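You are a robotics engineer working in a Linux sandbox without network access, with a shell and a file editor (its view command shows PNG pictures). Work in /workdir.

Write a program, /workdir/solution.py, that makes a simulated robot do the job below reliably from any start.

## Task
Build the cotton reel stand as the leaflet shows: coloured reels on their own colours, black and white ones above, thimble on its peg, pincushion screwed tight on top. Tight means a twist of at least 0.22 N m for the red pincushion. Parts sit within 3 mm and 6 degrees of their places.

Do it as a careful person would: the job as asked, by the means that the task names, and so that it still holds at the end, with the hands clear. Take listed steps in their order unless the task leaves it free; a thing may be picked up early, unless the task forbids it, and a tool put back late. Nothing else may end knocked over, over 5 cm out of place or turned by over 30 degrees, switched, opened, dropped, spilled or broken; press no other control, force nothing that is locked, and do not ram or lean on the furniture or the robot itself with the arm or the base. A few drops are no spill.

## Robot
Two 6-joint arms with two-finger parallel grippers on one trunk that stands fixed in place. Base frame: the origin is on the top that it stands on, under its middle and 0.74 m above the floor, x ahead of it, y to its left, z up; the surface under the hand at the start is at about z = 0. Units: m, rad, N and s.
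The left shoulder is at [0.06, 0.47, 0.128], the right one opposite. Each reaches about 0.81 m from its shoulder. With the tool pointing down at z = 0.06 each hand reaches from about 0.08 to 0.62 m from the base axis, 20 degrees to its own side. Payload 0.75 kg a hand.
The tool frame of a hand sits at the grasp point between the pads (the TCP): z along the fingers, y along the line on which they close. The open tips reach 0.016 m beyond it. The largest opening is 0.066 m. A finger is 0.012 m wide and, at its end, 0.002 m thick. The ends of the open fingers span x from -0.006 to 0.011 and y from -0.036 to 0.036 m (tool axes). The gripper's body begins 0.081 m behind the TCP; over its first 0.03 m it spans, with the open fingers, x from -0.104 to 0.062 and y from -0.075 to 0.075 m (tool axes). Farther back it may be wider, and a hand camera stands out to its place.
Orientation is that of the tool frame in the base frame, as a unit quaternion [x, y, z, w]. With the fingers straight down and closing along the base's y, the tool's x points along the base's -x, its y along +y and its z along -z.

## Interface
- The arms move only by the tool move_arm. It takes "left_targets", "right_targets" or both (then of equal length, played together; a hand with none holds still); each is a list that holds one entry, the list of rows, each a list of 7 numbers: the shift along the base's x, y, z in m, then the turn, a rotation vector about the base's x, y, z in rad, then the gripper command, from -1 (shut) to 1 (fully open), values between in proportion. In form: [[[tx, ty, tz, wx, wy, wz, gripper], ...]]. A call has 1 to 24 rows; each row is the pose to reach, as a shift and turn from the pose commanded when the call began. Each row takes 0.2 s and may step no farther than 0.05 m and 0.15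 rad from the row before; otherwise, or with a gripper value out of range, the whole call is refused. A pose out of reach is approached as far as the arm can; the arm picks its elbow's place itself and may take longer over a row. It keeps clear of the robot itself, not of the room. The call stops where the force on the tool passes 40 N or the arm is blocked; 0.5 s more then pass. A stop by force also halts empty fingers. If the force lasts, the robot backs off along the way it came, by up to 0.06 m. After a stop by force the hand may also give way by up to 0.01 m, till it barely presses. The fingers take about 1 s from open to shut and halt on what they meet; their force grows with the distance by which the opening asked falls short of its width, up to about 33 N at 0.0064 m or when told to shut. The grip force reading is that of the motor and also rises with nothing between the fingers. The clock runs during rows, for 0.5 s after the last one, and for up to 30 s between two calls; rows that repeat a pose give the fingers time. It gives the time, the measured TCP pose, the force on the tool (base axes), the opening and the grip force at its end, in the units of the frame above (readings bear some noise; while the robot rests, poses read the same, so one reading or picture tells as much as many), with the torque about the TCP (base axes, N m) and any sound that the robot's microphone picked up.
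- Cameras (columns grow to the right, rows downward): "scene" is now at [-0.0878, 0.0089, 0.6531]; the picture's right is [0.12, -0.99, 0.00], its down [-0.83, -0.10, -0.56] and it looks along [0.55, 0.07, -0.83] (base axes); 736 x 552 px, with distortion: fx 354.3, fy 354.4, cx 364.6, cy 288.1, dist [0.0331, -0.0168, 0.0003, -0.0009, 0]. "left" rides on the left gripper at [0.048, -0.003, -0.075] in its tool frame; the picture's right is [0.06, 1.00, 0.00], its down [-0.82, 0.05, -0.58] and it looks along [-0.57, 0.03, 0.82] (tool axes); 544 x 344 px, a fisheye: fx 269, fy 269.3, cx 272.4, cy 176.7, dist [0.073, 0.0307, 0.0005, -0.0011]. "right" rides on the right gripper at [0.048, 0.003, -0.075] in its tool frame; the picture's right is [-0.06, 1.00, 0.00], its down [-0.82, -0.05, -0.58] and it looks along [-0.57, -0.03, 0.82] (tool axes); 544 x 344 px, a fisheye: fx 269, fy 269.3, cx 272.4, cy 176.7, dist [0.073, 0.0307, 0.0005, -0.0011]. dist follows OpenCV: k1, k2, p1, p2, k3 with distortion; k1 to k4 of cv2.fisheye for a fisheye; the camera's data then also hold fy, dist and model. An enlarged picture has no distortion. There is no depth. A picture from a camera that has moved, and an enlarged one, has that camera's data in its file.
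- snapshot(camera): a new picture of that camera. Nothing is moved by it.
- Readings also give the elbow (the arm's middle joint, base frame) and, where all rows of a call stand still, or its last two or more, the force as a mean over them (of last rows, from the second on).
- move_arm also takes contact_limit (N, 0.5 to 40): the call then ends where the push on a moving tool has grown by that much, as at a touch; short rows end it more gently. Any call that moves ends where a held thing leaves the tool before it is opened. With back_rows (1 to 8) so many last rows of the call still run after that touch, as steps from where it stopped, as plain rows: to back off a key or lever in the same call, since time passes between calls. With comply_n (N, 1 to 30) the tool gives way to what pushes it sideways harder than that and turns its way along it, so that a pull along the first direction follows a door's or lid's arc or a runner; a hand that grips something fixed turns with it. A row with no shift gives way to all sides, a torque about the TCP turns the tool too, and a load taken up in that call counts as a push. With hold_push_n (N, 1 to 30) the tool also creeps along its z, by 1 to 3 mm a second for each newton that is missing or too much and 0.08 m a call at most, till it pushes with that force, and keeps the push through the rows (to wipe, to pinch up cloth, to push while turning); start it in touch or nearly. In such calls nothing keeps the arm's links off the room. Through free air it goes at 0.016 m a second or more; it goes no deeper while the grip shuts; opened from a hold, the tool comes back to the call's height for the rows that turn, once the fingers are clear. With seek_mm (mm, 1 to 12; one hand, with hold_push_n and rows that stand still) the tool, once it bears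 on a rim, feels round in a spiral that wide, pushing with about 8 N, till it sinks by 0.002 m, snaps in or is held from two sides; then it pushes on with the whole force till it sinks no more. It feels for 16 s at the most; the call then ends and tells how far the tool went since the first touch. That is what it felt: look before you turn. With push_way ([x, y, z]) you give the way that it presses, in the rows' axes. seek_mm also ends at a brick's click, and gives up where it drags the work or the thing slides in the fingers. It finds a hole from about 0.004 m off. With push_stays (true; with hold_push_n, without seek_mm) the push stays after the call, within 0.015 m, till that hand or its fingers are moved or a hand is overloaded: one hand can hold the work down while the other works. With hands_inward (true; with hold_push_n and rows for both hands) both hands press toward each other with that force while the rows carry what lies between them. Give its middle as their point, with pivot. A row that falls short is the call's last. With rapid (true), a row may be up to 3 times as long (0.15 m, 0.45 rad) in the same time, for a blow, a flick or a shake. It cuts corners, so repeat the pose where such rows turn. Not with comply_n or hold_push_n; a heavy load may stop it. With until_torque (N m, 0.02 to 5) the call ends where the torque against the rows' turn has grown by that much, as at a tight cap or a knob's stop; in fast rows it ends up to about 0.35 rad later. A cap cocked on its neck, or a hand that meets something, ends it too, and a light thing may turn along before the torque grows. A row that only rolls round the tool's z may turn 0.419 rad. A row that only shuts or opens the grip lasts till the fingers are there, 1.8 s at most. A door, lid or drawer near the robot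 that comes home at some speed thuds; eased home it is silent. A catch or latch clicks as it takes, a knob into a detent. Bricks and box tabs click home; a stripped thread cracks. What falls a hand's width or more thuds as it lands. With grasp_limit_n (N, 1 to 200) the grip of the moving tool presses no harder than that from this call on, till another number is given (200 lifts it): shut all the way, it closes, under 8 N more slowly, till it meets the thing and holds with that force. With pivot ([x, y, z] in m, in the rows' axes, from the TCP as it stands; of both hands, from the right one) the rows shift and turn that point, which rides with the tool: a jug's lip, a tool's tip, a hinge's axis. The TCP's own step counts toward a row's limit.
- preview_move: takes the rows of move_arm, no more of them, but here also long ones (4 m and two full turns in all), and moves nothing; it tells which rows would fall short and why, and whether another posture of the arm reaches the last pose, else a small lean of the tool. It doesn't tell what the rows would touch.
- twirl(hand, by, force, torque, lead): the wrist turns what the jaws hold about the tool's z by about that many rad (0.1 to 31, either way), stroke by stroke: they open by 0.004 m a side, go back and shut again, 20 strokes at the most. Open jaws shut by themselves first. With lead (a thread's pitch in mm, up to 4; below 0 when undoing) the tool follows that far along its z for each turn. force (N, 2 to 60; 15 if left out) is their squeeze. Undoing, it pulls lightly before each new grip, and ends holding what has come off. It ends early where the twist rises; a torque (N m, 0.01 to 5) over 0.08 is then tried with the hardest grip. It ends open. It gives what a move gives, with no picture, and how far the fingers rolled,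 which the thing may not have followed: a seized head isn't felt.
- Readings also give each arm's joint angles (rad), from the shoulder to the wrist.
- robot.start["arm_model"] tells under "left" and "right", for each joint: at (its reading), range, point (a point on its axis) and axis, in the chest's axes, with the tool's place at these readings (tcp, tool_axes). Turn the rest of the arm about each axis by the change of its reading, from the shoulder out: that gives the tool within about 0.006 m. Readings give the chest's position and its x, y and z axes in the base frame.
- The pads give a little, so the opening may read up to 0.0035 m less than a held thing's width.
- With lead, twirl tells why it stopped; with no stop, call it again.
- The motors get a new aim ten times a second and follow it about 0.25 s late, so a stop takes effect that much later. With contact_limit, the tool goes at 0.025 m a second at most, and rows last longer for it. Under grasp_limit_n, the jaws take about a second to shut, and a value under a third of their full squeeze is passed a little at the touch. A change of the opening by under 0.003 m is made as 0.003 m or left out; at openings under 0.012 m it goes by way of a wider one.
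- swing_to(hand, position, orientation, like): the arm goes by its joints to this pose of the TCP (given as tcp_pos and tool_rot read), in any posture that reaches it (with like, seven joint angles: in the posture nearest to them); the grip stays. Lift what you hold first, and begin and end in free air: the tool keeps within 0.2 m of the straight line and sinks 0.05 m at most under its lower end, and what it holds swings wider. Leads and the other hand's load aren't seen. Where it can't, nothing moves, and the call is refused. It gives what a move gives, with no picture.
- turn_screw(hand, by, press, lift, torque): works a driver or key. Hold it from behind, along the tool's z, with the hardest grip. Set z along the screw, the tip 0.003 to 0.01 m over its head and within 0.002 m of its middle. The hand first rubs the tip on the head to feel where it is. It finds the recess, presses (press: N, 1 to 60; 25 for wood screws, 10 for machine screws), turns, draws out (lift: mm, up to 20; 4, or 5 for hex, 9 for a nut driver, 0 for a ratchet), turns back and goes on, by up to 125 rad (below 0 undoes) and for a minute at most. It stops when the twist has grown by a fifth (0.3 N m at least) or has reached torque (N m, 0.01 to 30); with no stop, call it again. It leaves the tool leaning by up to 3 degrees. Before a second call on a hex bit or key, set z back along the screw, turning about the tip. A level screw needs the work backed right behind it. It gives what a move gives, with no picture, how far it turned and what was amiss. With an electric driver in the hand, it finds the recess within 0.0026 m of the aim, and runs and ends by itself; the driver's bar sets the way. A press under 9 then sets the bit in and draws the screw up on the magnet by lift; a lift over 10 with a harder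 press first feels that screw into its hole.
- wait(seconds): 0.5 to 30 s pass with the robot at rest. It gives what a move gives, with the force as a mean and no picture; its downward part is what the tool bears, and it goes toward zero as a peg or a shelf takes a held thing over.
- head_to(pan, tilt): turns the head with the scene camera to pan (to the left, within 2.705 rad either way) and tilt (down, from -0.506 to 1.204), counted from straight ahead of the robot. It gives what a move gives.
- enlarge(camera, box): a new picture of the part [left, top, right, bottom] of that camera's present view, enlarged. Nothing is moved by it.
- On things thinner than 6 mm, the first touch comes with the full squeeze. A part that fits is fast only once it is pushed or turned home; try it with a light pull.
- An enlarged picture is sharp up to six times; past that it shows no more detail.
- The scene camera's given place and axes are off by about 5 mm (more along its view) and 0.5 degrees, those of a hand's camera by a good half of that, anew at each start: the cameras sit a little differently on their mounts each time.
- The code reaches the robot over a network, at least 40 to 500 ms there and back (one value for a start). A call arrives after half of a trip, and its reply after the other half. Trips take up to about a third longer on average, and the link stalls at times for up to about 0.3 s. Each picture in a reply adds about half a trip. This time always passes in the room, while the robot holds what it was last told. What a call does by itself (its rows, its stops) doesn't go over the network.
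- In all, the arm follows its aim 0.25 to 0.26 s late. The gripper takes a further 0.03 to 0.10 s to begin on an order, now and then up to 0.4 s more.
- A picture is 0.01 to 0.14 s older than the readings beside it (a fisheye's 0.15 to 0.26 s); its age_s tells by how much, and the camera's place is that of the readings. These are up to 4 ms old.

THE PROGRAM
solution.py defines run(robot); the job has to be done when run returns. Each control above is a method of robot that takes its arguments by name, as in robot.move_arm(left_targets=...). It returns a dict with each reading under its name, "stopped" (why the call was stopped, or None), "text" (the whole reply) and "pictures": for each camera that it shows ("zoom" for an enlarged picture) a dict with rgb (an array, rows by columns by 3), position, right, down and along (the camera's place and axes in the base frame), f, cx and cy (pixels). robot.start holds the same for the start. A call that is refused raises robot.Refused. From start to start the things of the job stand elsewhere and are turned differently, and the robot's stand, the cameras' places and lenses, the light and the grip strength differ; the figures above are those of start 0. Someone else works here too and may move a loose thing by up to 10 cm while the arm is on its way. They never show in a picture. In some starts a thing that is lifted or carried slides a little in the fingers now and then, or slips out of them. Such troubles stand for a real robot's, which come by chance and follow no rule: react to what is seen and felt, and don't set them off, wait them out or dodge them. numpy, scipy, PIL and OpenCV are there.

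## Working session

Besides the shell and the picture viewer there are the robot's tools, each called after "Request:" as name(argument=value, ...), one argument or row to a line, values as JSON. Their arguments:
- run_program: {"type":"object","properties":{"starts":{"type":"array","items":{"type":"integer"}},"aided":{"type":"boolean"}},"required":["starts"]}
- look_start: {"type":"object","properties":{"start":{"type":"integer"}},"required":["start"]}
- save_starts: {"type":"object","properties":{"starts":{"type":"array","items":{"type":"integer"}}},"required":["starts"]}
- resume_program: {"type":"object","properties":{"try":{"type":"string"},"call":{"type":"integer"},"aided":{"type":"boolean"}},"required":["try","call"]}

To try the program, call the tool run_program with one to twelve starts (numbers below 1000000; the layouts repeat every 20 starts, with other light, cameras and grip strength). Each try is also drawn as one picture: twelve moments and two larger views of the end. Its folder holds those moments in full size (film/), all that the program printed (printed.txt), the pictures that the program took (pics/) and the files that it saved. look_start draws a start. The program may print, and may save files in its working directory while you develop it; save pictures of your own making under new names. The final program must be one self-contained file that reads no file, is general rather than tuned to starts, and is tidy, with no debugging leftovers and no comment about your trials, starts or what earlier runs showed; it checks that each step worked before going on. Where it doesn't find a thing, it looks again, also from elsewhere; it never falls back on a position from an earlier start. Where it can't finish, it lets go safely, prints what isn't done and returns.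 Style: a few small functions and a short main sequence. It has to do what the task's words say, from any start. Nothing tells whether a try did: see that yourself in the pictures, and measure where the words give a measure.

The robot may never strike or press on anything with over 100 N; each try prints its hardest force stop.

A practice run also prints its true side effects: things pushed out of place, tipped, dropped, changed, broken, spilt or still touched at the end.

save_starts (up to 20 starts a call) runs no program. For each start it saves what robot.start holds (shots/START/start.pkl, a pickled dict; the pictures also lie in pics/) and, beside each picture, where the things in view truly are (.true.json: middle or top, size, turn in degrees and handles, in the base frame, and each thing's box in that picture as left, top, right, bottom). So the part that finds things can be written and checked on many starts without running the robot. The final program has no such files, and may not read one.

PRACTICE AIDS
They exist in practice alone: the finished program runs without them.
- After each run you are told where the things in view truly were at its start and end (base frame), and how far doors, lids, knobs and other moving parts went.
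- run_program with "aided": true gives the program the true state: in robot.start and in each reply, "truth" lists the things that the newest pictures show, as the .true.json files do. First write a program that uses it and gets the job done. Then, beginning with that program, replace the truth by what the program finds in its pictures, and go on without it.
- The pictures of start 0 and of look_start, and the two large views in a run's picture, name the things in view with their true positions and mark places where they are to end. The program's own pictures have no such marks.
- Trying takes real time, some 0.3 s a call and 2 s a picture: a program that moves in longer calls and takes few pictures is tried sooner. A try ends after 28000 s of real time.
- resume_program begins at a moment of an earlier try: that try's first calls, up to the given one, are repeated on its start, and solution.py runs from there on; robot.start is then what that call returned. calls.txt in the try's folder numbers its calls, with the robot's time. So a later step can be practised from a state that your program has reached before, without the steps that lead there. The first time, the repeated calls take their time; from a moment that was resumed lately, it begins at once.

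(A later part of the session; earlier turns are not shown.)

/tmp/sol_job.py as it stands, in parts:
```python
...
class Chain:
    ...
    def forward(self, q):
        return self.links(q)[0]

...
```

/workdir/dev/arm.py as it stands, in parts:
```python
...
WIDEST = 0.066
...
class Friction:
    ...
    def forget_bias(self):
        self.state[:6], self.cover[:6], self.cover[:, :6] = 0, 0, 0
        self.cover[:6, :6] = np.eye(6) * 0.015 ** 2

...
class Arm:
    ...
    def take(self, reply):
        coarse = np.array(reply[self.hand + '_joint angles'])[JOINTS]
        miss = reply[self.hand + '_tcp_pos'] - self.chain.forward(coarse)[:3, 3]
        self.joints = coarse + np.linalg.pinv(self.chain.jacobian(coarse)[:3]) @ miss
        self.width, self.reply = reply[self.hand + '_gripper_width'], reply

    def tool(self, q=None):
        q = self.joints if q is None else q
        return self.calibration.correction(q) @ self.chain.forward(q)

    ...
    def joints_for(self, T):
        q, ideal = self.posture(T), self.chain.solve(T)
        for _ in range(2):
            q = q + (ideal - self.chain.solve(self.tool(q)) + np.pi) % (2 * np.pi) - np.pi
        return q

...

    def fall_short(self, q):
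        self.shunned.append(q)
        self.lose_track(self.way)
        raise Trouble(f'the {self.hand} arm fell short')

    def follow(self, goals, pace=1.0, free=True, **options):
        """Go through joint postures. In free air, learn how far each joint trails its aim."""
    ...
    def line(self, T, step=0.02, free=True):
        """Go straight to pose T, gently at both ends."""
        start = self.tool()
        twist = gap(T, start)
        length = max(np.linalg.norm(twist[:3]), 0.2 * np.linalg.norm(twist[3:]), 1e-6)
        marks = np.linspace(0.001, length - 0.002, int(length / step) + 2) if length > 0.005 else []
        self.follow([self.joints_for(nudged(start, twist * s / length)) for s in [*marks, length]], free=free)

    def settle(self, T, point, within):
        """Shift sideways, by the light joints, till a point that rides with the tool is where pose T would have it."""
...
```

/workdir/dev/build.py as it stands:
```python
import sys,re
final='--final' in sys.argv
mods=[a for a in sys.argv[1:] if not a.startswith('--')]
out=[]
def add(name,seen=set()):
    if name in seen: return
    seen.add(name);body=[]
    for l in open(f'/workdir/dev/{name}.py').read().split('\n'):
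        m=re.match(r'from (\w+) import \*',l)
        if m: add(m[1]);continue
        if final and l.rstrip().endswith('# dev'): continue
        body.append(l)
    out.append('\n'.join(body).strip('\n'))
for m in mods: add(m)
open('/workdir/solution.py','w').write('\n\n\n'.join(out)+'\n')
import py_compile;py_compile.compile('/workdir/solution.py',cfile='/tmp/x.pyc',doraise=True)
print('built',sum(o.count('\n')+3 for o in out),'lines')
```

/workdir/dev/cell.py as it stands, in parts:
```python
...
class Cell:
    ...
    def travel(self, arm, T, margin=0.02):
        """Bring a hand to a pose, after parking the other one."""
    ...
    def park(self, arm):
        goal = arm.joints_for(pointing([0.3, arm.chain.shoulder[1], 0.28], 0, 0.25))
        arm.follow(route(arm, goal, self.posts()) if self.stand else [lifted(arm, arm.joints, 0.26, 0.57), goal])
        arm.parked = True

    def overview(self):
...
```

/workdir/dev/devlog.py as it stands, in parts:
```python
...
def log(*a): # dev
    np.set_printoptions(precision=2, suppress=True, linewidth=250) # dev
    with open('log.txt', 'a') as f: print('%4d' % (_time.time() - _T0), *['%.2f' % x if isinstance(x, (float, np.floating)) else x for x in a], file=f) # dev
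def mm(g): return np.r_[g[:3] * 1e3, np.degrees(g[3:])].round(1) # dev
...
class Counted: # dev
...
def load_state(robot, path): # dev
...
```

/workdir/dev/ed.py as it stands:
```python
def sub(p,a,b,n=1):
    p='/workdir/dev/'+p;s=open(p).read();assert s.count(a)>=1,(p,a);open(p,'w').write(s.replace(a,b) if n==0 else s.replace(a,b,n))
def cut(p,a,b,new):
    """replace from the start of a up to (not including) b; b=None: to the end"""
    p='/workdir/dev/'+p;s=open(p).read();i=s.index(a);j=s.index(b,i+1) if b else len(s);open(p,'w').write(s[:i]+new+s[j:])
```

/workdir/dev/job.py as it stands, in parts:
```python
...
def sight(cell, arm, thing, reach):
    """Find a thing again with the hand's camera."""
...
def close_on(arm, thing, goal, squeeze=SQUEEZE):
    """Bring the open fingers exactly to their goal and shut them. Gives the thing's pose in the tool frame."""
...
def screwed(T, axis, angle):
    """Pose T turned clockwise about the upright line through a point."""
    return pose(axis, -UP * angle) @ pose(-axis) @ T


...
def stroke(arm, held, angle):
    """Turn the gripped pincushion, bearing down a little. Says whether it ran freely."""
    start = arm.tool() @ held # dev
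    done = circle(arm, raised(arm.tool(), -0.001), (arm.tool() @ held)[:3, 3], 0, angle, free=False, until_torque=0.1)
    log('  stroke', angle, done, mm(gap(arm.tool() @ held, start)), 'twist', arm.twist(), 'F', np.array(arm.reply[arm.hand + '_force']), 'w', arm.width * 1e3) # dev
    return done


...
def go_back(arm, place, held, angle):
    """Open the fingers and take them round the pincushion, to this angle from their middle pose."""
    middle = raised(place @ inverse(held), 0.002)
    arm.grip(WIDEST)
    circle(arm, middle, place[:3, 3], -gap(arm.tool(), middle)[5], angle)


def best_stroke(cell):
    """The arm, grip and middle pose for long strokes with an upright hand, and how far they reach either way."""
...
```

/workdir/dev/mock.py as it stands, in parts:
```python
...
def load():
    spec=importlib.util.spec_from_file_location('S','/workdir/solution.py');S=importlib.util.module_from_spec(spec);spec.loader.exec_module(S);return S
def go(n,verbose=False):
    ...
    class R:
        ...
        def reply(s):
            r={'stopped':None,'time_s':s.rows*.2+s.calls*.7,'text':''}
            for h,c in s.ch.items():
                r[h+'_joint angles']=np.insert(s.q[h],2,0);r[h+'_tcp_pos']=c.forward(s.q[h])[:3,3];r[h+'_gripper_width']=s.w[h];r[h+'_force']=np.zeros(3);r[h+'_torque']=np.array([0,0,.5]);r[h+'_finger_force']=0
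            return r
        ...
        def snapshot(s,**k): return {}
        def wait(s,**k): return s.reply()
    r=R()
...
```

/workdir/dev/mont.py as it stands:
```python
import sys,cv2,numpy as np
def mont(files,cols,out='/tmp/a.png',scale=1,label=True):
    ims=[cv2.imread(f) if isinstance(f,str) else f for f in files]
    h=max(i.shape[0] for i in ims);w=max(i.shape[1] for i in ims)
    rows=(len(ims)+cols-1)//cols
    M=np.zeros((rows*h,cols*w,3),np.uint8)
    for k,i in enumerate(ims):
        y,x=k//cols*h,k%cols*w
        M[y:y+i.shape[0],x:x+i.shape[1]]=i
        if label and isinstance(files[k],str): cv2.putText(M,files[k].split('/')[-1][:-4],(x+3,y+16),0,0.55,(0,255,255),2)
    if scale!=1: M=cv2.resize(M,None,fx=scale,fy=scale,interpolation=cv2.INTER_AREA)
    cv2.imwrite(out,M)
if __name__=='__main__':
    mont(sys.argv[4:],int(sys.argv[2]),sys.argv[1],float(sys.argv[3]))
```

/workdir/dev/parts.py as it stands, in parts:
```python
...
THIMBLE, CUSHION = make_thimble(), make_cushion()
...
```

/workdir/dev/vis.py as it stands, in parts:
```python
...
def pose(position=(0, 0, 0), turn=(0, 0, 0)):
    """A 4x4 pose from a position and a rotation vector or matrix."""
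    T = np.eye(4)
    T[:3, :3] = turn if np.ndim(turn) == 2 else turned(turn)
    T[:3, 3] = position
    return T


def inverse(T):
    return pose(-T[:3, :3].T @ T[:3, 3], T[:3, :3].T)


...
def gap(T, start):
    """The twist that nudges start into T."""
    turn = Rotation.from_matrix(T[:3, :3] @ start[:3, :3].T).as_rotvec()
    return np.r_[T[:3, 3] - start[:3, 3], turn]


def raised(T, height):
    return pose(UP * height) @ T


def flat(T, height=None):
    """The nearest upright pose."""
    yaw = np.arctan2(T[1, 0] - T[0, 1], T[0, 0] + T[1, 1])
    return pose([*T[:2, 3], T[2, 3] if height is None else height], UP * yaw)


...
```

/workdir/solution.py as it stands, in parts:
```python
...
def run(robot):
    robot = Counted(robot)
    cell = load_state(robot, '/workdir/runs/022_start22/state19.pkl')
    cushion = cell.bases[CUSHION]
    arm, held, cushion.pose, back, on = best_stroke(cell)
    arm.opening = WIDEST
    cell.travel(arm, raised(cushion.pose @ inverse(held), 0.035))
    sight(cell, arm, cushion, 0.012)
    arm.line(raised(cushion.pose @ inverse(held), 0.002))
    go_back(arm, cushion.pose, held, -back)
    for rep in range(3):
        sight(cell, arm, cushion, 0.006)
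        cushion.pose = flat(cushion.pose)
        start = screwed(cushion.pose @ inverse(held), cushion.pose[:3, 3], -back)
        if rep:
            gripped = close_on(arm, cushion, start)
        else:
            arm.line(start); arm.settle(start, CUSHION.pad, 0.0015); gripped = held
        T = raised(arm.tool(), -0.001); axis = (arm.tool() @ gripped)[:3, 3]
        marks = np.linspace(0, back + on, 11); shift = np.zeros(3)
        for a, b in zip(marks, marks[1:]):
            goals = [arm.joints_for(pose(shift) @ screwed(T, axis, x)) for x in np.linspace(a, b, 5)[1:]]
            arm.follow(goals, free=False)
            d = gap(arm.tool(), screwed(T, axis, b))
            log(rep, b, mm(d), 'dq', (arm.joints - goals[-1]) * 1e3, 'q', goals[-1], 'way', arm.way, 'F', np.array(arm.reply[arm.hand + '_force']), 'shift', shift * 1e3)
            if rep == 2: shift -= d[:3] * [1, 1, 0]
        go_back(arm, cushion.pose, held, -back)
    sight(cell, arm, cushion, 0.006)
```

```bash
cd /workdir && cut -c1-230 runs/025_start22/log.txt | head -50
```

```text
 863    miss [ 0.6 -6.7  8.8 -0.2 -0.5 -1. ]
 865    miss [  3.   -1.1 -10.    0.8   0.7   0.2]
 865 sight pincushion left 0.34 [ 0.9 -0.7 -1.5  0.   0.  -0. ] k001
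 870 sight pincushion left 0.41 [-0.8  0.5  0.3  0.  -0.  -0. ] k002
 872 0 0.43 [ 0.6  0.5 -1.3 -0.7 -0.2  0.5] dq [ -2.59 -17.45  35.38   3.82 -28.96   9.4 ] q [ 1.04  0.67  0.68 -0.07  1.77  1.7 ] way [ 1. -1.  1. -1. -1. -1.] F [  6.2 -11.2   2. ] shift [0. 0. 0.]
 873 0 0.86 [-2.   0.2 -1.8 -1.1  0.2  0.2] dq [ -1.72 -23.78  47.06  13.21 -36.75   7.48] q [ 1.04  0.62  0.77 -0.07  1.69  1.28] way [ 1. -1.  1.  1. -1. -1.] F [  5.5 -10.7   2.1] shift [0. 0. 0.]
 873 0 1.29 [-0.5  1.5 -1.  -1.3  0.3  0.2] dq [ -6.92 -25.36  46.79  16.75 -37.71   1.52] q [ 1.03  0.58  0.85 -0.05  1.62  0.85] way [-1. -1.  1.  1. -1. -1.] F [ 2.1 -5.1  0.3] shift [0. 0. 0.]
 874 0 1.72 [-1.6  1.3 -0.7 -1.5  0.7  0.3] dq [ -7.68 -25.1   45.42  23.41 -35.79   1.81] q [ 1.02  0.55  0.9  -0.02  1.58  0.41] way [-1. -1.  1.  1. -1. -1.] F [-0.5 -0.8 -3.2] shift [0. 0. 0.]
 875 0 2.15 [-1.1  1.7 -1.9 -1.5  0.9  0.4] dq [-10.7  -24.04  48.05  27.8  -37.65  -0.73] q [ 1.    0.54  0.91  0.02  1.56 -0.03] way [-1. -1.  1.  1. -1. -1.] F [ 4.  -6.3  0.1] shift [0. 0. 0.]
 876 0 2.57 [-1.2  1.8  0.2 -1.5  1.6  0.4] dq [-14.35 -17.48  30.71  37.83 -19.32  -3.78] q [ 0.99  0.55  0.9   0.06  1.57 -0.47] way [-1.  1. -1.  1.  1. -1.] F [-3.5  5.  -2.1] shift [0. 0. 0.]
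 877 0 3.00 [-1.5  1.8  0.3 -1.1  1.8  0.4] dq [-13.76 -11.02  19.99  37.25  -6.7   -2.29] q [ 0.97  0.57  0.86  0.1   1.61 -0.91] way [-1.  1. -1.  1.  1. -1.] F [-4.8  7.4 -3.1] shift [0. 0. 0.]
 878 0 3.43 [-0.9  0.9  0.6 -0.8  2.   0.5] dq [-13.38   1.22  -1.79  36.81   8.82   2.09] q [ 0.97  0.61  0.79  0.12  1.68 -1.34] way [-1.  1. -1.  1.  1. -1.] F [-1.   1.2 -0.3] shift [0. 0. 0.]
 879 0 3.86 [-0.6  0.3  0.9 -0.5  1.9  0.4] dq [-11.71  12.35 -22.69  33.68  22.6    5.05] q [ 0.97  0.66  0.7   0.12  1.76 -1.76] way [ 1.  1. -1.  1.  1. -1.] F [-5.9  7.5 -3.5] shift [0. 0. 0.]
 880 0 4.29 [ 0.6 -0.   1.2 -0.2  1.8  0.5] dq [-11.36  28.53 -54.64  30.36  40.02   8.98] q [ 0.97  0.72  0.59  0.11  1.84 -2.18] way [ 1.  1. -1. -1.  1. -1.] F [-4.4  4.9 -2.2] shift [0. 0. 0.]
 886 sight pincushion left 0.43 [-0.1  0.  -0.2 -0.   0.  -0. ] k003
 890   at [ 0.5 -0.2  1.6 -0.  -0.1  0.5] width 46.70 24.50
 898 1 0.43 [ 0.2 -0.1  0.6 -0.7 -0.3  0.6] dq [ -1.14 -12.9   20.87   2.55 -19.03  12.37] q [ 1.04  0.67  0.67 -0.06  1.78  1.7 ] way [ 1. -1.  1. -1. -1. -1.] F [  7.3 -11.8   4. ] shift [0. 0. 0.]
 905 1 0.86 [ 0.3 -0.2  0.4 -1.2 -0.1  0.2] dq [ -4.03 -19.99  33.54  10.3  -32.84   4.4 ] q [ 1.04  0.62  0.76 -0.06  1.7   1.28] way [-1. -1.  1.  1. -1. -1.] F [  7.  -11.4   1.3] shift [0. 0. 0.]
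 913 1 1.29 [ 0.3 -0.4  0.3 -1.6 -0.3  0. ] dq [ -3.93 -24.46  41.85  10.4  -43.18   0.87] q [ 1.03  0.58  0.83 -0.04  1.64  0.85] way [-1. -1.  1.  1. -1. -1.] F [  9.2 -16.6   3.6] shift [0. 0. 0.]
 921 1 1.72 [-0.1 -0.8  0.  -1.9  0.2  0.1] dq [ -6.66 -22.97  40.15  19.94 -43.2   -0.29] q [ 1.02  0.56  0.87 -0.01  1.59  0.42] way [-1. -1.  1.  1. -1. -1.] F [  5.5 -10.4  -1.3] shift [0. 0. 0.]
 930 1 2.15 [-0.4 -0.9 -0.1 -2.2  0.5  0.5] dq [ -9.01 -24.35  43.47  27.75 -46.21   1.84] q [ 1.    0.55  0.89  0.03  1.58 -0.02] way [-1. -1.  1.  1. -1. -1.] F [  9.4 -15.5   3.7] shift [0. 0. 0.]
 938 1 2.57 [-1.3 -1.1 -0.2 -2.1  1.1  0.3] dq [-11.   -20.45  38.12  37.26 -38.07  -2.99] q [ 0.99  0.56  0.88  0.06  1.59 -0.47] way [-1.  1. -1.  1.  1. -1.] F [-0.9 -0.1 -0.6] shift [0. 0. 0.]
 947 1 3.00 [-1.4 -1.1 -0.3 -1.5  1.6  0.3] dq [-11.02  -6.58  14.67  38.27 -13.64  -1.02] q [ 0.98  0.58  0.83  0.09  1.64 -0.9 ] way [-1.  1. -1.  1.  1. -1.] F [-2.3  5.  -1.3] shift [0. 0. 0.]
 955 1 3.43 [-1.5 -1.4 -0.3 -0.7  1.9  0.2] dq [ -8.9   11.09 -16.51  34.39  14.32   2.59] q [ 0.97  0.62  0.76  0.11  1.7  -1.33] way [-1.  1. -1.  1.  1. -1.] F [-0.3 -0.7  2.3] shift [0. 0. 0.]
 963 1 3.86 [-1.4 -1.2  0.1 -0.1  2.1  0.2] dq [ -8.02  27.04 -46.97  32.6   38.17   7.69] q [ 0.97  0.67  0.67  0.12  1.77 -1.75] way [ 1.  1. -1.  1.  1. -1.] F [-2.   3.8  0.4] shift [0. 0. 0.]
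 971 1 4.29 [-1.5 -0.9 -0.  -0.   1.7  0.7] dq [ -6.31  25.54 -45.29  28.2   34.81  17.49] q [ 0.97  0.73  0.57  0.1   1.85 -2.18] way [ 1.  1. -1. -1.  1. -1.] F [-5.5  7.5 -0.2] shift [0. 0. 0.]
 978 sight pincushion left 0.42 [-0.6  0.2 -0.2 -0.  -0.  -0. ] k004
 984   at [-0.   1.5 -2.4  0.5  0.1  0.1] width 45.60 22.40
 992 2 0.43 [ 0.  -0.   0.6 -0.8 -0.7  0. ] dq [  1.12 -21.36  36.07  -2.41 -31.88   4.35] q [ 1.04  0.67  0.7  -0.07  1.76  1.7 ] way [ 1. -1.  1. -1. -1. -1.] F [  9.3 -14.9   4.4] shift [0. 0. 0.]
1001 2 0.86 [ 0.1 -0.4  0.5 -1.2 -0.6  0.1] dq [ -0.05 -22.96  38.66   1.01 -38.49   4.53] q [ 1.04  0.62  0.78 -0.07  1.69  1.27] way [ 1. -1.  1.  1. -1. -1.] F [  9.1 -13.3   3.1] shift [-0.03  0.03  0.  ]
1009 2 1.29 [-1.2 -0.3  0.5 -1.8 -0.3 -0.2] dq [ -2.18 -30.03  50.31  12.3  -50.15  -0.1 ] q [ 1.03  0.58  0.86 -0.05  1.62  0.85] way [-1. -1.  1.  1. -1. -1.] F [  8.  -15.9   3.9] shift [-0.17  0.44  0.  ]
1018 2 1.72 [-2.  -0.9  0.2 -1.9  0.1  0.1] dq [ -0.52 -27.38  46.83  18.33 -46.21   5.37] q [ 1.02  0.55  0.9  -0.02  1.57  0.41] way [-1. -1.  1.  1. -1. -1.] F [  8.9 -14.8   3. ] shift [1.04 0.72 0.  ]
1026 2 2.15 [-2.1 -1.   0.2 -2.   0.8 -0.6] dq [ -1.15 -23.38  40.4   31.48 -38.27  -8.26] q [ 1.    0.54  0.92  0.02  1.55 -0.04] way [-1. -1.  1.  1. -1. -1.] F [  5.7 -12.9   0.4] shift [3.   1.58 0.  ]
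1034 2 2.57 [-2.3 -0.9 -0.  -2.   1.3 -0.5] dq [  0.58 -21.56  38.84  38.98 -33.13  -5.67] q [ 0.98  0.55  0.91  0.06  1.57 -0.48] way [-1.  1. -1.  1.  1. -1.] F [-3.4  1.   0.3] shift [5.1  2.57 0.  ]
1041 2 3.00 [-2.5 -0.8  0.1 -1.7  1.6 -0.3] dq [  5.24 -19.46  35.69  39.4  -24.94   3.1 ] q [ 0.96  0.57  0.86  0.09  1.61 -0.92] way [-1.  1. -1.  1.  1. -1.] F [-4.4  1.8  0. ] shift [7.4  3.46 0.  ]
1049 2 3.43 [-2.6 -0.8 -0.  -0.9  2.3 -1.1] dq [ 8.88 -4.93 11.66 42.98  3.4  -2.76] q [ 0.95  0.61  0.79  0.12  1.67 -1.36] way [-1.  1. -1.  1.  1. -1.] F [-9.6  7.8 -0.1] shift [9.93 4.25 0.  ]
1057 2 3.86 [-2.3 -0.7  0.1 -0.   2.7 -1. ] dq [ 14.78  11.5  -17.65  40.53  32.25   9.1 ] q [ 0.95  0.67  0.7   0.12  1.75 -1.79] way [-1.  1. -1.  1.  1. -1.] F [-9.1  7.  -1.1] shift [12.48  5.    0.  ]
1065 2 4.29 [-1.8 -1.2  0.4  0.4  2.6 -1.5] dq [ 20.94  24.35 -42.98  36.8   49.78   8.73] q [ 0.95  0.73  0.59  0.11  1.84 -2.21] way [ 1.  1. -1. -1.  1. -1.] F [-12.7  11.6   0.3] shift [14.79  5.73  0.  ]
1072 sight pincushion left 0.43 [-2.9  0.5 -0.9 -0.   0.   0. ] k005
```

```bash
cd /workdir && grep -h "screw " runs/022_*/log.txt runs/020_*/log.txt | cut -c1-60 | tr '\n' ';'; cat > dev/x_stroke.py <<'E'
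from job import *
def sync(arm):
    T = arm.chain.forward(arm.joints)
    r = arm.robot.swing_to(hand=arm.hand, position=T[:3, 3].tolist(), orientation=Rotation.from_matrix(T[:3, :3]).as_quat().tolist(), like=np.insert(arm.joints, 2, 0).tolist())
    log('sync', r['text'][:300].replace('\n', ' | '))
    arm.aim = arm.joints
    arm.take(r)
    log('  moved', (arm.joints - arm.aim) * 1e3, mm(gap(arm.chain.forward(arm.joints), T)), 'old bias', arm.friction.state[:6] * 1e3)
    arm.friction.forget_bias()
def run(robot):
    robot = Counted(robot)
    cell = load_state(robot, '/workdir/runs/022_start22/state19.pkl')
    for arm in cell.arms: sync(arm)
    cushion = cell.bases[CUSHION]
    arm, held, cushion.pose, back, on = best_stroke(cell)
    arm.opening = WIDEST
    cell.travel(arm, raised(cushion.pose @ inverse(held), 0.035))
    sight(cell, arm, cushion, 0.012)
    arm.line(raised(cushion.pose @ inverse(held), 0.002))
    go_back(arm, cushion.pose, held, -back)
    for rep in range(5):
        sight(cell, arm, cushion, 0.006)
        cushion.pose = flat(cushion.pose)
        start = screwed(cushion.pose @ inverse(held), cushion.pose[:3, 3], -back)
        if rep:
            gripped = close_on(arm, cushion, start)
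        else:
            arm.line(start); arm.settle(start, CUSHION.pad, 0.0015); gripped = held
        T = raised(arm.tool(), -0.001); axis = (arm.tool() @ gripped)[:3, 3]
        marks = np.linspace(0, back + on, 7)
        for a, b in zip(marks, marks[1:]) if rep < 2 else []:
            goals = [arm.joints_for(screwed(T, axis, x)) for x in np.linspace(a, b, 8)[1:]]
            arm.follow(goals, free=False)
            d = gap(arm.tool(), screwed(T, axis, b))
            log(rep, b, mm(d), 'dq', (arm.joints - goals[-1]) * 1e3, 'way', arm.way, 'F', np.array(arm.reply[arm.hand + '_force']))
        if rep >= 2: stroke(arm, gripped, back + on)
        go_back(arm, cushion.pose, held, -back)
        log('bias', arm.friction.state * 1e3)
    sight(cell, arm, cushion, 0.006)
E
python3 dev/build.py x_stroke
```

```text
1332 screw right 0.00 2.53 2.53;1322 screw left 5.00 2.09 2.20;1469 screw left 10.00 1.32 1.32;1378 screw right 5.00 1.65 1.87;1582 screw left 0.00 2.53 2.53;1443 screw right 0.00 2.53 2.53;1411 screw right 0.00 2.53 2.53;1494 screw right 0.00 2.53 2.53;1308 screw right 5.00 1.87 2.09;1492 screw right 0.00 2.53 2.53;1478 screw right 0.00 2.53 2.53;1054 screw left 20.00 0.88 1.21;1096 screw right 0.00 2.53 2.53;1041 screw right 0.00 2.53 2.53;1041 screw right 0.00 2.53 2.53;1385 screw right 0.00 2.53 2.53;1235 screw left 10.00 1.32 1.32;1330 screw right 5.00 1.54 1.76; 945 screw left 5.00 1.87 1.65;1107 screw right 5.00 1.43 1.32;built 1741 lines
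```

Request:
resume_program(
  try="022_start22",
  call=461,
)

```text
start 22: the program ran to its end; ended at 1021 s after 60 calls; force stops 0; side effects: none; picture: runs/026_start22/film.png
truly, at the start (base frame, m): reel stand foot middle [0.346, 0.005, 0.087], turned 7.0 degrees; red cotton reel middle [0.592, 0.328, 0.021], turned 7.0 degrees; orange cotton reel middle [0.127, -0.17, 0.021], turned 154.0 degrees; yellow cotton reel middle [0.49, 0.13, 0.021], turned -1.0 degrees; green cotton reel middle [0.252, 0.347, 0.021], turned -109.0 degrees; teal cotton reel middle [0.464, -0.298, 0.021], turned -110.0 degrees; blue cotton reel middle [0.199, 0.118, 0.021], turned 24.0 degrees; purple cotton reel middle [0.43, 0.311, 0.021], turned 84.0 degrees; pink cotton reel middle [0.186, 0.219, 0.021], turned -171.0 degrees; white cotton reel middle [0.523, -0.331, 0.021], turned 64.0 degrees; black cotton reel middle [0.373, 0.304, 0.021], turned -128.0 degrees; white cotton reel middle [0.417, 0.207, 0.021], turned -114.0 degrees; black cotton reel middle [0.496, -0.041, 0.021], turned -166.0 degrees; silver thimble middle [0.303, 0.266, 0.012], turned -94.0 degrees; long turned pillar middle [0.584, -0.36, 0.034], turned -15.0 degrees; round tier middle [0.319, -0.415, 0.02], turned -7.0 degrees
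truly, at the end (base frame, m): reel stand foot middle [0.346, 0.007, 0.087], turned 8.0 degrees; red cotton reel middle [0.353, -0.046, 0.043], turned -31.0 degrees; orange cotton reel middle [0.403, -0.018, 0.043], turned 142.0 degrees; yellow cotton reel middle [0.416, 0.036, 0.043], turned -65.0 degrees; green cotton reel middle [0.388, 0.086, 0.043], turned -126.0 degrees; teal cotton reel middle [0.333, 0.099, 0.043], turned -102.0 degrees; blue cotton reel middle [0.284, 0.072, 0.043], turned 32.0 degrees; purple cotton reel middle [0.269, 0.017, 0.043], turned 32.0 degrees; pink cotton reel middle [0.298, -0.032, 0.043], turned -133.0 degrees; white cotton reel middle [0.371, 0.002, 0.121], turned 160.0 degrees; black cotton reel middle [0.366, 0.055, 0.121], turned 159.0 degrees; white cotton reel middle [0.314, 0.051, 0.121], turned -137.0 degrees; black cotton reel middle [0.318, -0.002, 0.121], turned -148.0 degrees; silver thimble middle [0.36, -0.092, 0.034], turned -100.0 degrees; long turned pillar middle [0.343, 0.026, 0.056], turned 33.0 degrees; round tier middle [0.343, 0.026, 0.11], turned 95.0 degrees
```

```bash
cd /workdir && cut -c1-260 runs/026_start22/log.txt | head -50; head -4 runs/026_start22/calls.txt | tail -3; grep swing runs/026_start22/calls.txt -B1
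```

```text
   0 sync time_s: 880.2 | left_tcp_pos: [0.3012, 0.4626, 0.2863] | left_tool_rot: [0.026, 0.988, -0.007, 0.149] | left_force: [-0.8, -0.2, 0.5] | left_torque: [0.03, 0.08, 0.05] | left_gripper_width: 0.0577 | left_finger_force: 0.0 | left_joint angles: [0.016,
   0   moved [-2.4  -2.42  4.77  1.5   0.14 -0.  ] [-1.   0.3 -1.1 -0.1  0.1  0.1] old bias [-1.33  0.61  5.29 -9.98 -0.12  1.46]
   1 sync time_s: 881.0 | left_tcp_pos: [0.3015, 0.4626, 0.2849] | left_tool_rot: [0.026, 0.989, -0.007, 0.148] | left_force: [-0.8, -0.5, -0.6] | left_torque: [0.03, -0.17, -0.01] | left_gripper_width: 0.0577 | left_finger_force: 0.0 | left_joint angles: [0.0
   1   moved [-0.14  3.48  1.64 -0.01  5.    0.  ] [-0.2 -0.7 -3.3 -0.5  0.3 -0. ] old bias [  6.96  -2.3   -4.19 -32.35  -3.94  28.75]
   5    miss [ -0.2  -2.8 -13.5   1.2   1.   -0.2]
   6 sight pincushion left 0.33 [ 0.9 -0.6 -1.7  0.   0.   0. ] k001
  10 sight pincushion left 0.42 [-0.1  1.   0.3  0.  -0.  -0. ] k002
  12 0 0.72 [-0.1  0.3 -0.4  0.1 -0.  -0. ] dq [ 0.44 -0.85  2.99 -1.46 -1.02  0.01] way [ 1. -1.  1. -1. -1. -1.] F [  6.5 -10.6   3.1]
  13 0 1.43 [-1.1  0.9  0.7 -0.  -0.2 -0. ] dq [ 1.98 -8.38 12.14 -2.97 -5.54  1.28] way [-1. -1.  1.  1. -1. -1.] F [  5.7 -10.    2.7]
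  14 0 2.15 [-1.1 -0.1  0.5  0.3  0.1 -0.1] dq [ 2.28  2.95 -6.91 -0.96  9.39  0.33] way [-1. -1.  1.  1. -1. -1.] F [ 5.1 -8.4  2.2]
  15 0 2.86 [-0.4 -0.2  1.6 -0.3 -0.1 -0.1] dq [ 0.52 -4.31  2.29  1.12 -2.96 -0.98] way [-1.  1. -1.  1.  1. -1.] F [-4.2  8.4 -3.1]
  16 0 3.58 [ 0.   0.   1.9  0.2 -0.1 -0.1] dq [  0.99   4.08 -13.8   -2.76  11.26   0.17] way [-1.  1. -1.  1.  1. -1.] F [-4.9  6.7 -4.3]
  17 0 4.29 [ 0.7  0.6  1.3 -0.2 -0.2  0.1] dq [-1.32 -5.23  4.99 -1.51 -4.12 -0.53] way [ 1.  1. -1. -1.  1. -1.] F [-0.5  0.1  1.1]
  22 bias [ -2.42 -12.88 -23.63  -0.24  12.81  -0.89   2.02  11.33   5.58   1.54   2.65   2.08]
  23 sight pincushion left 0.42 [-0.6 -0.5 -0.1  0.  -0.  -0. ] k003
  27   at [0.8 0.6 1.  0.2 0.2 0.3] width 46.60 23.80
  37 1 0.72 [ 0.3 -0.3  0.9  0.  -0.   0.7] dq [ -0.12   5.65 -13.08  -0.45   8.63  10.77] way [ 1. -1.  1. -1. -1. -1.] F [  7.9 -13.2   4.4]
  46 1 1.43 [ 0.3 -1.1  0.6 -0.1  0.   0.3] dq [  0.36   6.77 -13.83   0.76   7.11   5.66] way [-1. -1.  1.  1. -1. -1.] F [  5.3 -11.3   4.6]
  56 1 2.15 [-0.2 -1.6  0.5 -0.2 -0.2  0.1] dq [ 2.81  1.9  -4.76 -2.21 -1.98  4.96] way [-1. -1.  1.  1. -1. -1.] F [  7.  -12.3   3.8]
  67 1 2.86 [-0.5 -1.2  0.4  0.2  0.1 -0. ] dq [  2.47   8.43 -15.97  -1.12  11.23   2.48] way [-1.  1. -1.  1.  1. -1.] F [-7.7  8.7  0. ]
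  78 1 3.58 [-0.9 -1.   0.2  0.2  0.2 -0.2] dq [  2.34   7.35 -13.68   0.75  10.22   0.2 ] way [-1.  1. -1.  1.  1. -1.] F [ 1.3 -0.8  5.7]
  88 1 4.29 [-1.2 -0.3 -0.2  0.   0.1  0.4] dq [ 1.5  -2.01  4.56  1.89 -1.51  9.35] way [ 1.  1. -1. -1.  1. -1.] F [-6.5  7.2  0.5]
  95 bias [ -1.13 -13.41 -21.86  -1.45   9.71   5.65   2.02  11.33   5.58   1.54   2.65   2.08]
  95 sight pincushion left 0.42 [ 0.3  0.7 -0.6  0.  -0.  -0. ] k004
 101   at [ 0.3  0.4 -0.  -0.   0.1  0.5] width 45.60 23.00
 165   stroke 4.29 True [ -2.   -1.1  -0.9   0.2  -0.2 114. ] twist 0.01 F [-7.6  8.7 -0.4] w 45.60
 172 bias [ -2.26 -13.42 -19.62  -1.73   7.95   1.29   2.02  11.38   5.53   1.54   2.69   2.08]
 173 sight pincushion left 0.42 [-0.1 -0.1 -0.4 -0.   0.  -0. ] k005
 178   at [-0.3 -0.5  0.4 -0.2  0.   0.2] width 45.80 24.70
 235   stroke 4.29 True [ -1.7   0.5  -1.4   0.1  -0.1 114. ] twist -0.03 F [-6.9 10.1 -0.2] w 45.60
 242 bias [ -2.74 -15.13 -18.12   0.68   5.64  -0.55   2.02  11.38   5.55   1.54   2.7    2.08]
 243 sight pincushion left 0.42 [-0.7  1.9 -0.9 -0.  -0.   0. ] k006
 248   at [ 0.8  0.8 -1.  -0.1  0.2  0.2] width 46.60 22.70
 319   stroke 4.29 True [ -1.3  -0.8  -1.    0.2   0.2 114.3] twist 0.06 F [-6.1  8.2  0.2] w 45.70
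 328 bias [  0.6  -13.83 -19.68  -2.79   7.05   0.16   2.02  11.41   5.52   1.54   2.71   2.08]
 328 sight pincushion left 0.43 [ 0.1 -0.  -0.8 -0.   0.   0. ] k007
2 1.2 s snapshot
3 3.4 s move_arm
4 7.0 s move_arm
461 879.2 s snapshot
462 880.2 s swing_to
463 881.0 s swing_to
```

```bash
cd /workdir/dev && python3 - <<'E'
from ed import *
sub('arm.py','''    def fall_short(self, q):''','''    def pin_aim(self):
        """Rows are only shifts, so in free air tell the robot the aim itself."""
        T = self.chain.forward(self.aim)
        self.take(self.robot.swing_to(hand=self.hand, position=T[:3, 3].tolist(), like=np.insert(self.aim, 2, 0).tolist(),
                                      orientation=Rotation.from_matrix(T[:3, :3]).as_quat().tolist()))
        self.friction.forget_bias()

    def fall_short(self, q):''')
sub('cell.py',"""        arm.parked = True
""","""        arm.pin_aim()
        arm.parked = True
""")
sub('mock.py',"        def wait(s,**k)","        def swing_to(s,**k): return s.reply()\n        def wait(s,**k)")
E
cd /workdir
for s in 21 27 32; do grep -B4 "not gripped" runs/022_start$s/log.txt | cut -c1-170; done; grep -B14 "askew" runs/022_start36/log.txt | cut -c1-170;  sed -n '/== step 12/,/== step 13/p' runs/022_start23/log.txt | cut -c1-150
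```

```text
 636 == step 7 call 216
 637 pick pink reel left 20
 640 sight pink reel left 0.51 [ 0.9 -1.1 -0.9 -0.   0.   0. ] k047
 645   at [-0.8  0.3  0.1 -0.1  0.1 -0. ] width 0.00 9.60
 645 TROUBLE Trouble('the pink reel was not gripped') call 222
 747 == step 7 call 231
 748 pick pink reel left 20
 752 sight pink reel left 0.55 [ 0.2  0.  -1.2 -0.  -0.   0. ] k050
 757   at [ 0.1  2.4 -0.3  0.1  0.2  0.4] width 0.00 21.10
 757 TROUBLE Trouble('the pink reel was not gripped') call 237
 292    miss [-3.1  1.1  8.3  1.1 -0.3  0.3]
 293 sight thimble right 0.59 [ 0.6 -1.5 -0.1  0.   0.  -0. ] k015
 295    miss [  1.6  -3.8 -13.5  -1.1   0.4  -0.1]
 298   at [-1.1  0.3 -2.3  0.1  0.  -0.1] width 0.00 0.20
 298 TROUBLE Trouble('the thimble was not gripped') call 61
1057   stand 0.56 [ 0.  -0.2  0.2  0.  -0.   0.3] k074
1060   over [-0.4 -0.2  4.7 -0.2  0.   0.3]
1067   down [-1.2 -1.4 -1.9  0.   0.1 -0.1] [2.1 2.4 1.1]
1076   down [-0.8 -0.8  1.2  0.2 -0.2 -0.2] [1.8 0.1 4. ]
1079   load 0.67 0.67 [-0.2 -0.4  0.4 -0.2 -0.2  0.1] w 30.20 
1079   seat [-0.7 -0.3 -0.1  0.3  0.1 -0.2]
1086   check 0.68 [-0.4 -0.2 -0.7  0.4  0.2 -0. ] open 56.00 k075
1086 == step 13 call 374
1087 pick white reel left 20
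1092    miss [-6.7 -1.6 -4.9  0.4  0.3 -0.7]
1094 sight white reel left 0.63 [-0.4  1.2 -0.9  0.   0.1 -0. ] k076
1099   at [ 1.8 -0.8 -0.3 -0.1 -0.3  0.1] width 29.30 22.30
1108  watch 0.56 [ 0.  0.  0. -0.  0.  0.] k077
1125   load 0.56 0.66 [-1.3  0.5  6.   0.1 -4.  -0. ] w 29.30 
1125 TROUBLE Trouble('the white reel is held askew') call 385
 993 == step 12 call 337
 993 pick black reel right 20
 998 sight black reel right 0.55 [-1.9 -0.3 -1.3  0.1 -0.1  0. ] k066
1005   at [-1.1 -1.8 -1.1 -0.6  0.4  0.1] width 30.60 22.20
1016  watch 0.52 [-0.1 -0.1  0.   0.  -0.  -0. ] k067
1018   load 0.62 0.62 [-0.3  0.3  1.3 -0.  -0.1  0. ] w 30.60 
1018   stand 0.58 [-0.7 -1.2  0.1  0.  -0.  -0.5] k068
1021   over [ 0.2 -0.7  4.2 -0.2  0.1  0.3]
1028   down [ 2.7 -0.3 10.3  1.1 -0.6 -0.3] [ 0.9 -0.8 13.9]
1038  watch 0.53 [-0.   0.1  0.  -0.  -0.   0. ] k069
1043   load 0.39 0.59 [-1.1  0.  -3.3 -0.5 -6.2  0.2] w 29.30 k070
1050  watch 0.52 [ 0.  0.  0. -0. -0. -0.] k071
1052   load 0.58 0.58 [ 0.1 -0.1  0.1  0.   0.1 -0. ] w 29.30 
1052   stand 0.63 [-0.6 -1.2 -0.   0.   0.  -0.7] k072
1061   over [-0.  -0.7  0.  -0.5  0.2  0. ]
1067   down [ 1.2 -0.6 14.2  1.1 -0.8 -0.2] [ 3.6  2.4 10.2]
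1076  watch 0.53 [-0.  0.  0. -0. -0.  0.] k073
1078   load 0.59 0.59 [ 0.2 -0.3  0.3 -0.   0.1  0. ] w 29.30 
1079   stand 0.60 [ 0.3 -0.4 -0.   0.   0.   0.8] k074
1082   over [ 0.2  0.2  2.3 -0.1 -0.1  0.4]
1087   down [ 1.4 -0.1 14.   1.4 -0.9 -0.1] [4.6 4.4 9.2]
1096  watch 0.52 [ 0. -0.  0. -0. -0.  0.] k075
1098   load 0.58 0.58 [-0.1  0.4 -0.5 -0.  -0.   0. ] w 29.30 
1099   stand 0.62 [ 0.4 -0.7 -0.1  0.   0.   0.7] k076
1106   over [ 0.  -0.2  4.6  0.2 -0.2  0.2]
1112   down [-0.8 -0.4  0.8  0.1  0.2 -0.1] [-0.1 -0.1  1.4]
1119   down [-0.1  0.4  1.7  0.1  0.   0.2] [2.4 2.8 6.9]
1121   load 0.64 0.64 [-0.   0.1  0.3  0.  -0.1 -0. ] w 29.30 
1121   seat [-0.2  0.4  0.5  0.2  0.   0.2]
1127   check 0.67 [-1.7  1.3  0.4  0.2  0.1 -0. ] open 56.00 k077
1127 == step 13 call 390
```

```bash
cd /workdir && python3 dev/mont.py /tmp/m.jpg 2 0.8 runs/022_start23/k068*.jpg runs/022_start23/k074*.jpg runs/022_start23/k076*.jpg runs/022_start23/k077*.jpg; sed -n '/== step 12/,/== step 13/p' runs/022_start30/log.txt | grep "stand\|over\|down" | cut -c1-150
```

```text
1013   stand 0.00 [0. 0. 0. 0. 0. 0.] k070
1017   over [-0.5  0.   3.2  0.2 -0.  -0. ]
1022   down [ 0.4 -2.  14.4 -1.3 -0.5 -0.3] [ 2.9 -8.8  8.4]
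1038   stand 0.00 [0. 0. 0. 0. 0. 0.] k072
1045   over [-0.1  0.1  0.8  0.4  0.2  0.1]
1050   down [ 1.1 -1.3 13.9 -1.5 -0.7 -0.1] [  4.5 -11.9   5.4]
1065   stand 0.00 [0. 0. 0. 0. 0. 0.] k074
1070   over [0.1 0.6 1.9 0.4 0.2 0.2]
1075   down [ 0.1 -0.4 -3.5  0.2  0.3  0.2] [  6.  -12.6   1.3]
1086   down [ 0.4 -1.2  2.  -0.3 -0.1  0.1] [  5.8 -12.3   3.1]
```

View /tmp/m.jpg

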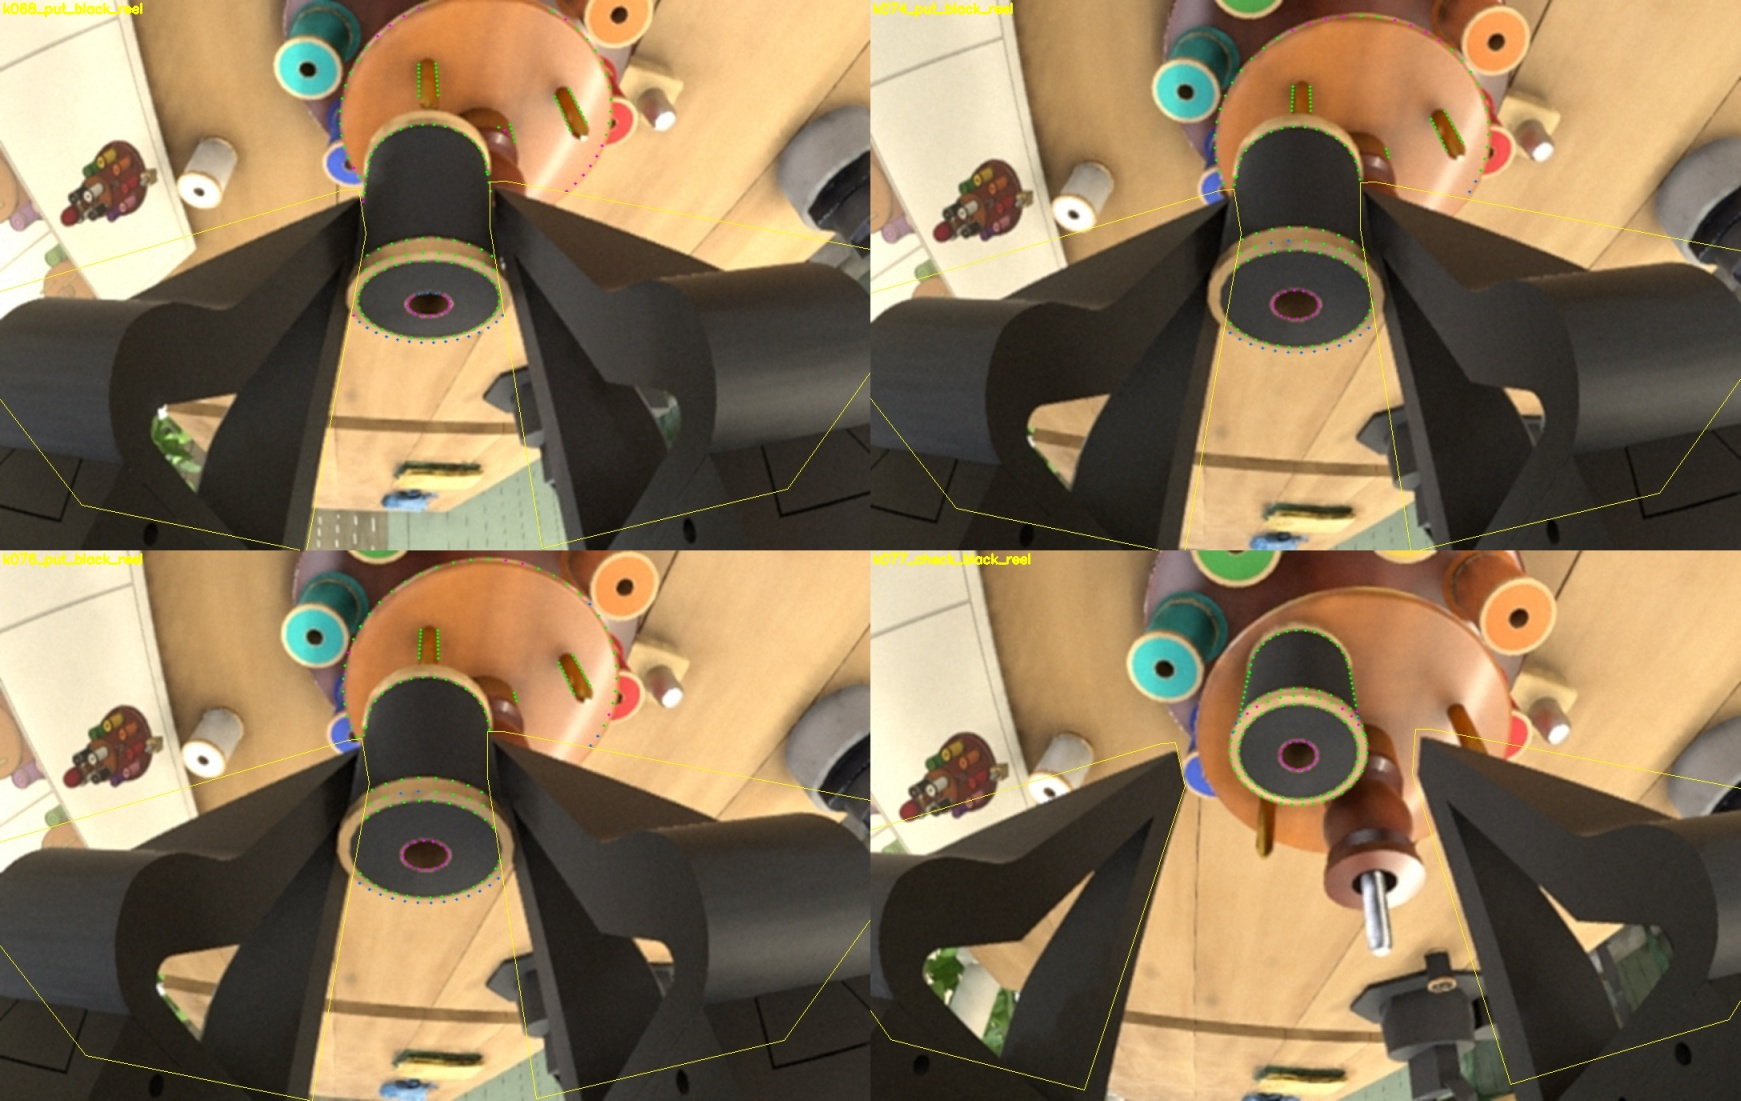

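```bash
cd /workdir && python3 - <<'E'
import glob,re
for f in sorted(glob.glob('runs/02[02]_*/log.txt')):
    t=open(f).read()
    if 'creep' not in t: continue
    t=t[t.index('== step 19'):]
    free=[float(x) for x in re.findall(r'True .*twist (-?[\d.]+)',t)]
    cr=re.findall(r'creep [\d.]+ (-?[\d.]+)',t);h=re.findall(r'height ([\d.]+)',t)
    print(f.split('/')[1],'free max %.2f'%max(free),'h',h[0],h[-1],'n',len(h),'creep',*cr[-14:])
E
python3 - <<'E'
import cv2,glob,json,numpy as np
ims=[]
for s in (21,22,23,24,27,28,29,30,32,36,37,39):
    fs=sorted(glob.glob(f'/workdir/runs/022_start{s}/pics/*_zoom.png'))
    if not fs: continue
    a=[cv2.imread(f'/workdir/runs/022_start{s}/first.pkl') ]
    import pickle
    try: d=pickle.load(open(f'/workdir/runs/022_start{s}/first.pkl','rb'))
    except Exception: continue
    ims.append(cv2.resize(d['rgb'][0:330,450:1250,::-1],None,fx=.65,fy=.65))
while len(ims)%3: ims.append(ims[0]*0)
cv2.imwrite('/tmp/m.jpg',np.vstack([np.hstack(ims[i:i+3]) for i in range(0,len(ims),3)]))
E
```

```text
020_start0 free max 0.07 h 166.12 161.97 n 13 creep 0.23 0.29 0.35 0.37 0.52
020_start14 free max 0.07 h 167.59 163.66 n 6 creep 0.27 -0.03 0.09 0.13 0.19 0.27 0.32 0.32 0.36 0.40
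020_start15 free max 0.04 h 165.99 162.63 n 6 creep 0.38
020_start18 free max 0.07 h 166.65 163.06 n 6 creep 0.26 0.30 0.32 0.38 0.39
020_start2 free max 0.06 h 166.41 162.83 n 6 creep 0.18 0.28 0.24 0.30 0.30 0.31 0.33 0.31 0.36 0.38 0.39
020_start3 free max 0.11 h 166.86 163.06 n 11 creep 0.20 0.19 0.12 -0.05 0.11 0.19 0.24 0.21 0.24 0.31 0.35 0.37 0.37 0.41
020_start4 free max 0.12 h 167.47 163.11 n 9 creep 0.18 0.27 0.27 0.26 0.26 0.24 0.08 0.25 0.33 0.25 0.41
020_start5 free max 0.08 h 167.13 163.04 n 8 creep 0.24 0.21 0.34 0.39
020_start6 free max 0.13 h 166.71 163.17 n 10 creep 0.23 0.31 0.29 0.36 0.43
022_start21 free max 0.10 h 167.30 162.88 n 6 creep 0.18 0.16 0.24 0.19 0.28 0.32 0.29 0.31 0.18 0.38
022_start22 free max 0.06 h 166.57 162.70 n 7 creep 0.06 0.14 0.19 0.20 0.26 0.25 0.28 0.35 0.34 0.39
022_start23 free max 0.12 h 166.84 162.74 n 11 creep 0.26 0.21 0.21 0.18 0.21 0.07 0.11 0.29 0.31 0.32 0.32 0.36 0.34 0.38
022_start24 free max 0.07 h 167.13 163.38 n 8 creep 0.21 0.33 0.29 0.34 0.37 0.30 0.05 0.11 0.24 0.43
022_start27 free max 0.07 h 166.44 163.02 n 6 creep 0.25 0.27 0.30 0.32 0.13 0.31 0.25 0.20 0.12 0.05 0.12 0.29 0.34 0.39
022_start28 free max 0.08 h 166.16 162.86 n 6 creep 0.25 0.30 0.37 0.31 0.39
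022_start29 free max 0.07 h 166.51 163.29 n 6 creep 0.15 0.16 0.12 0.31 0.31 0.34 0.37 0.36 0.43
022_start30 free max 0.08 h 166.58 162.81 n 6 creep 0.27 0.27 0.29 0.34 0.41
022_start32 free max 0.12 h 166.61 163.04 n 8 creep -0.00 0.15 0.21 0.25 0.29 0.28 0.31 0.28 0.35 0.32 0.39
022_start36 free max 0.07 h 166.26 163.05 n 6 creep 0.31 0.27 0.28 0.20 0.22 0.12 0.30 0.34 0.37 0.39
022_start37 free max 0.08 h 166.08 162.96 n 6 creep 0.31 0.37 0.37 0.43[ WARN:0@0.185] global loadsave.cpp:275 findDecoder imread_('/workdir/runs/022_start39/first.pkl'): can't open/read file: check file path/integrity
```

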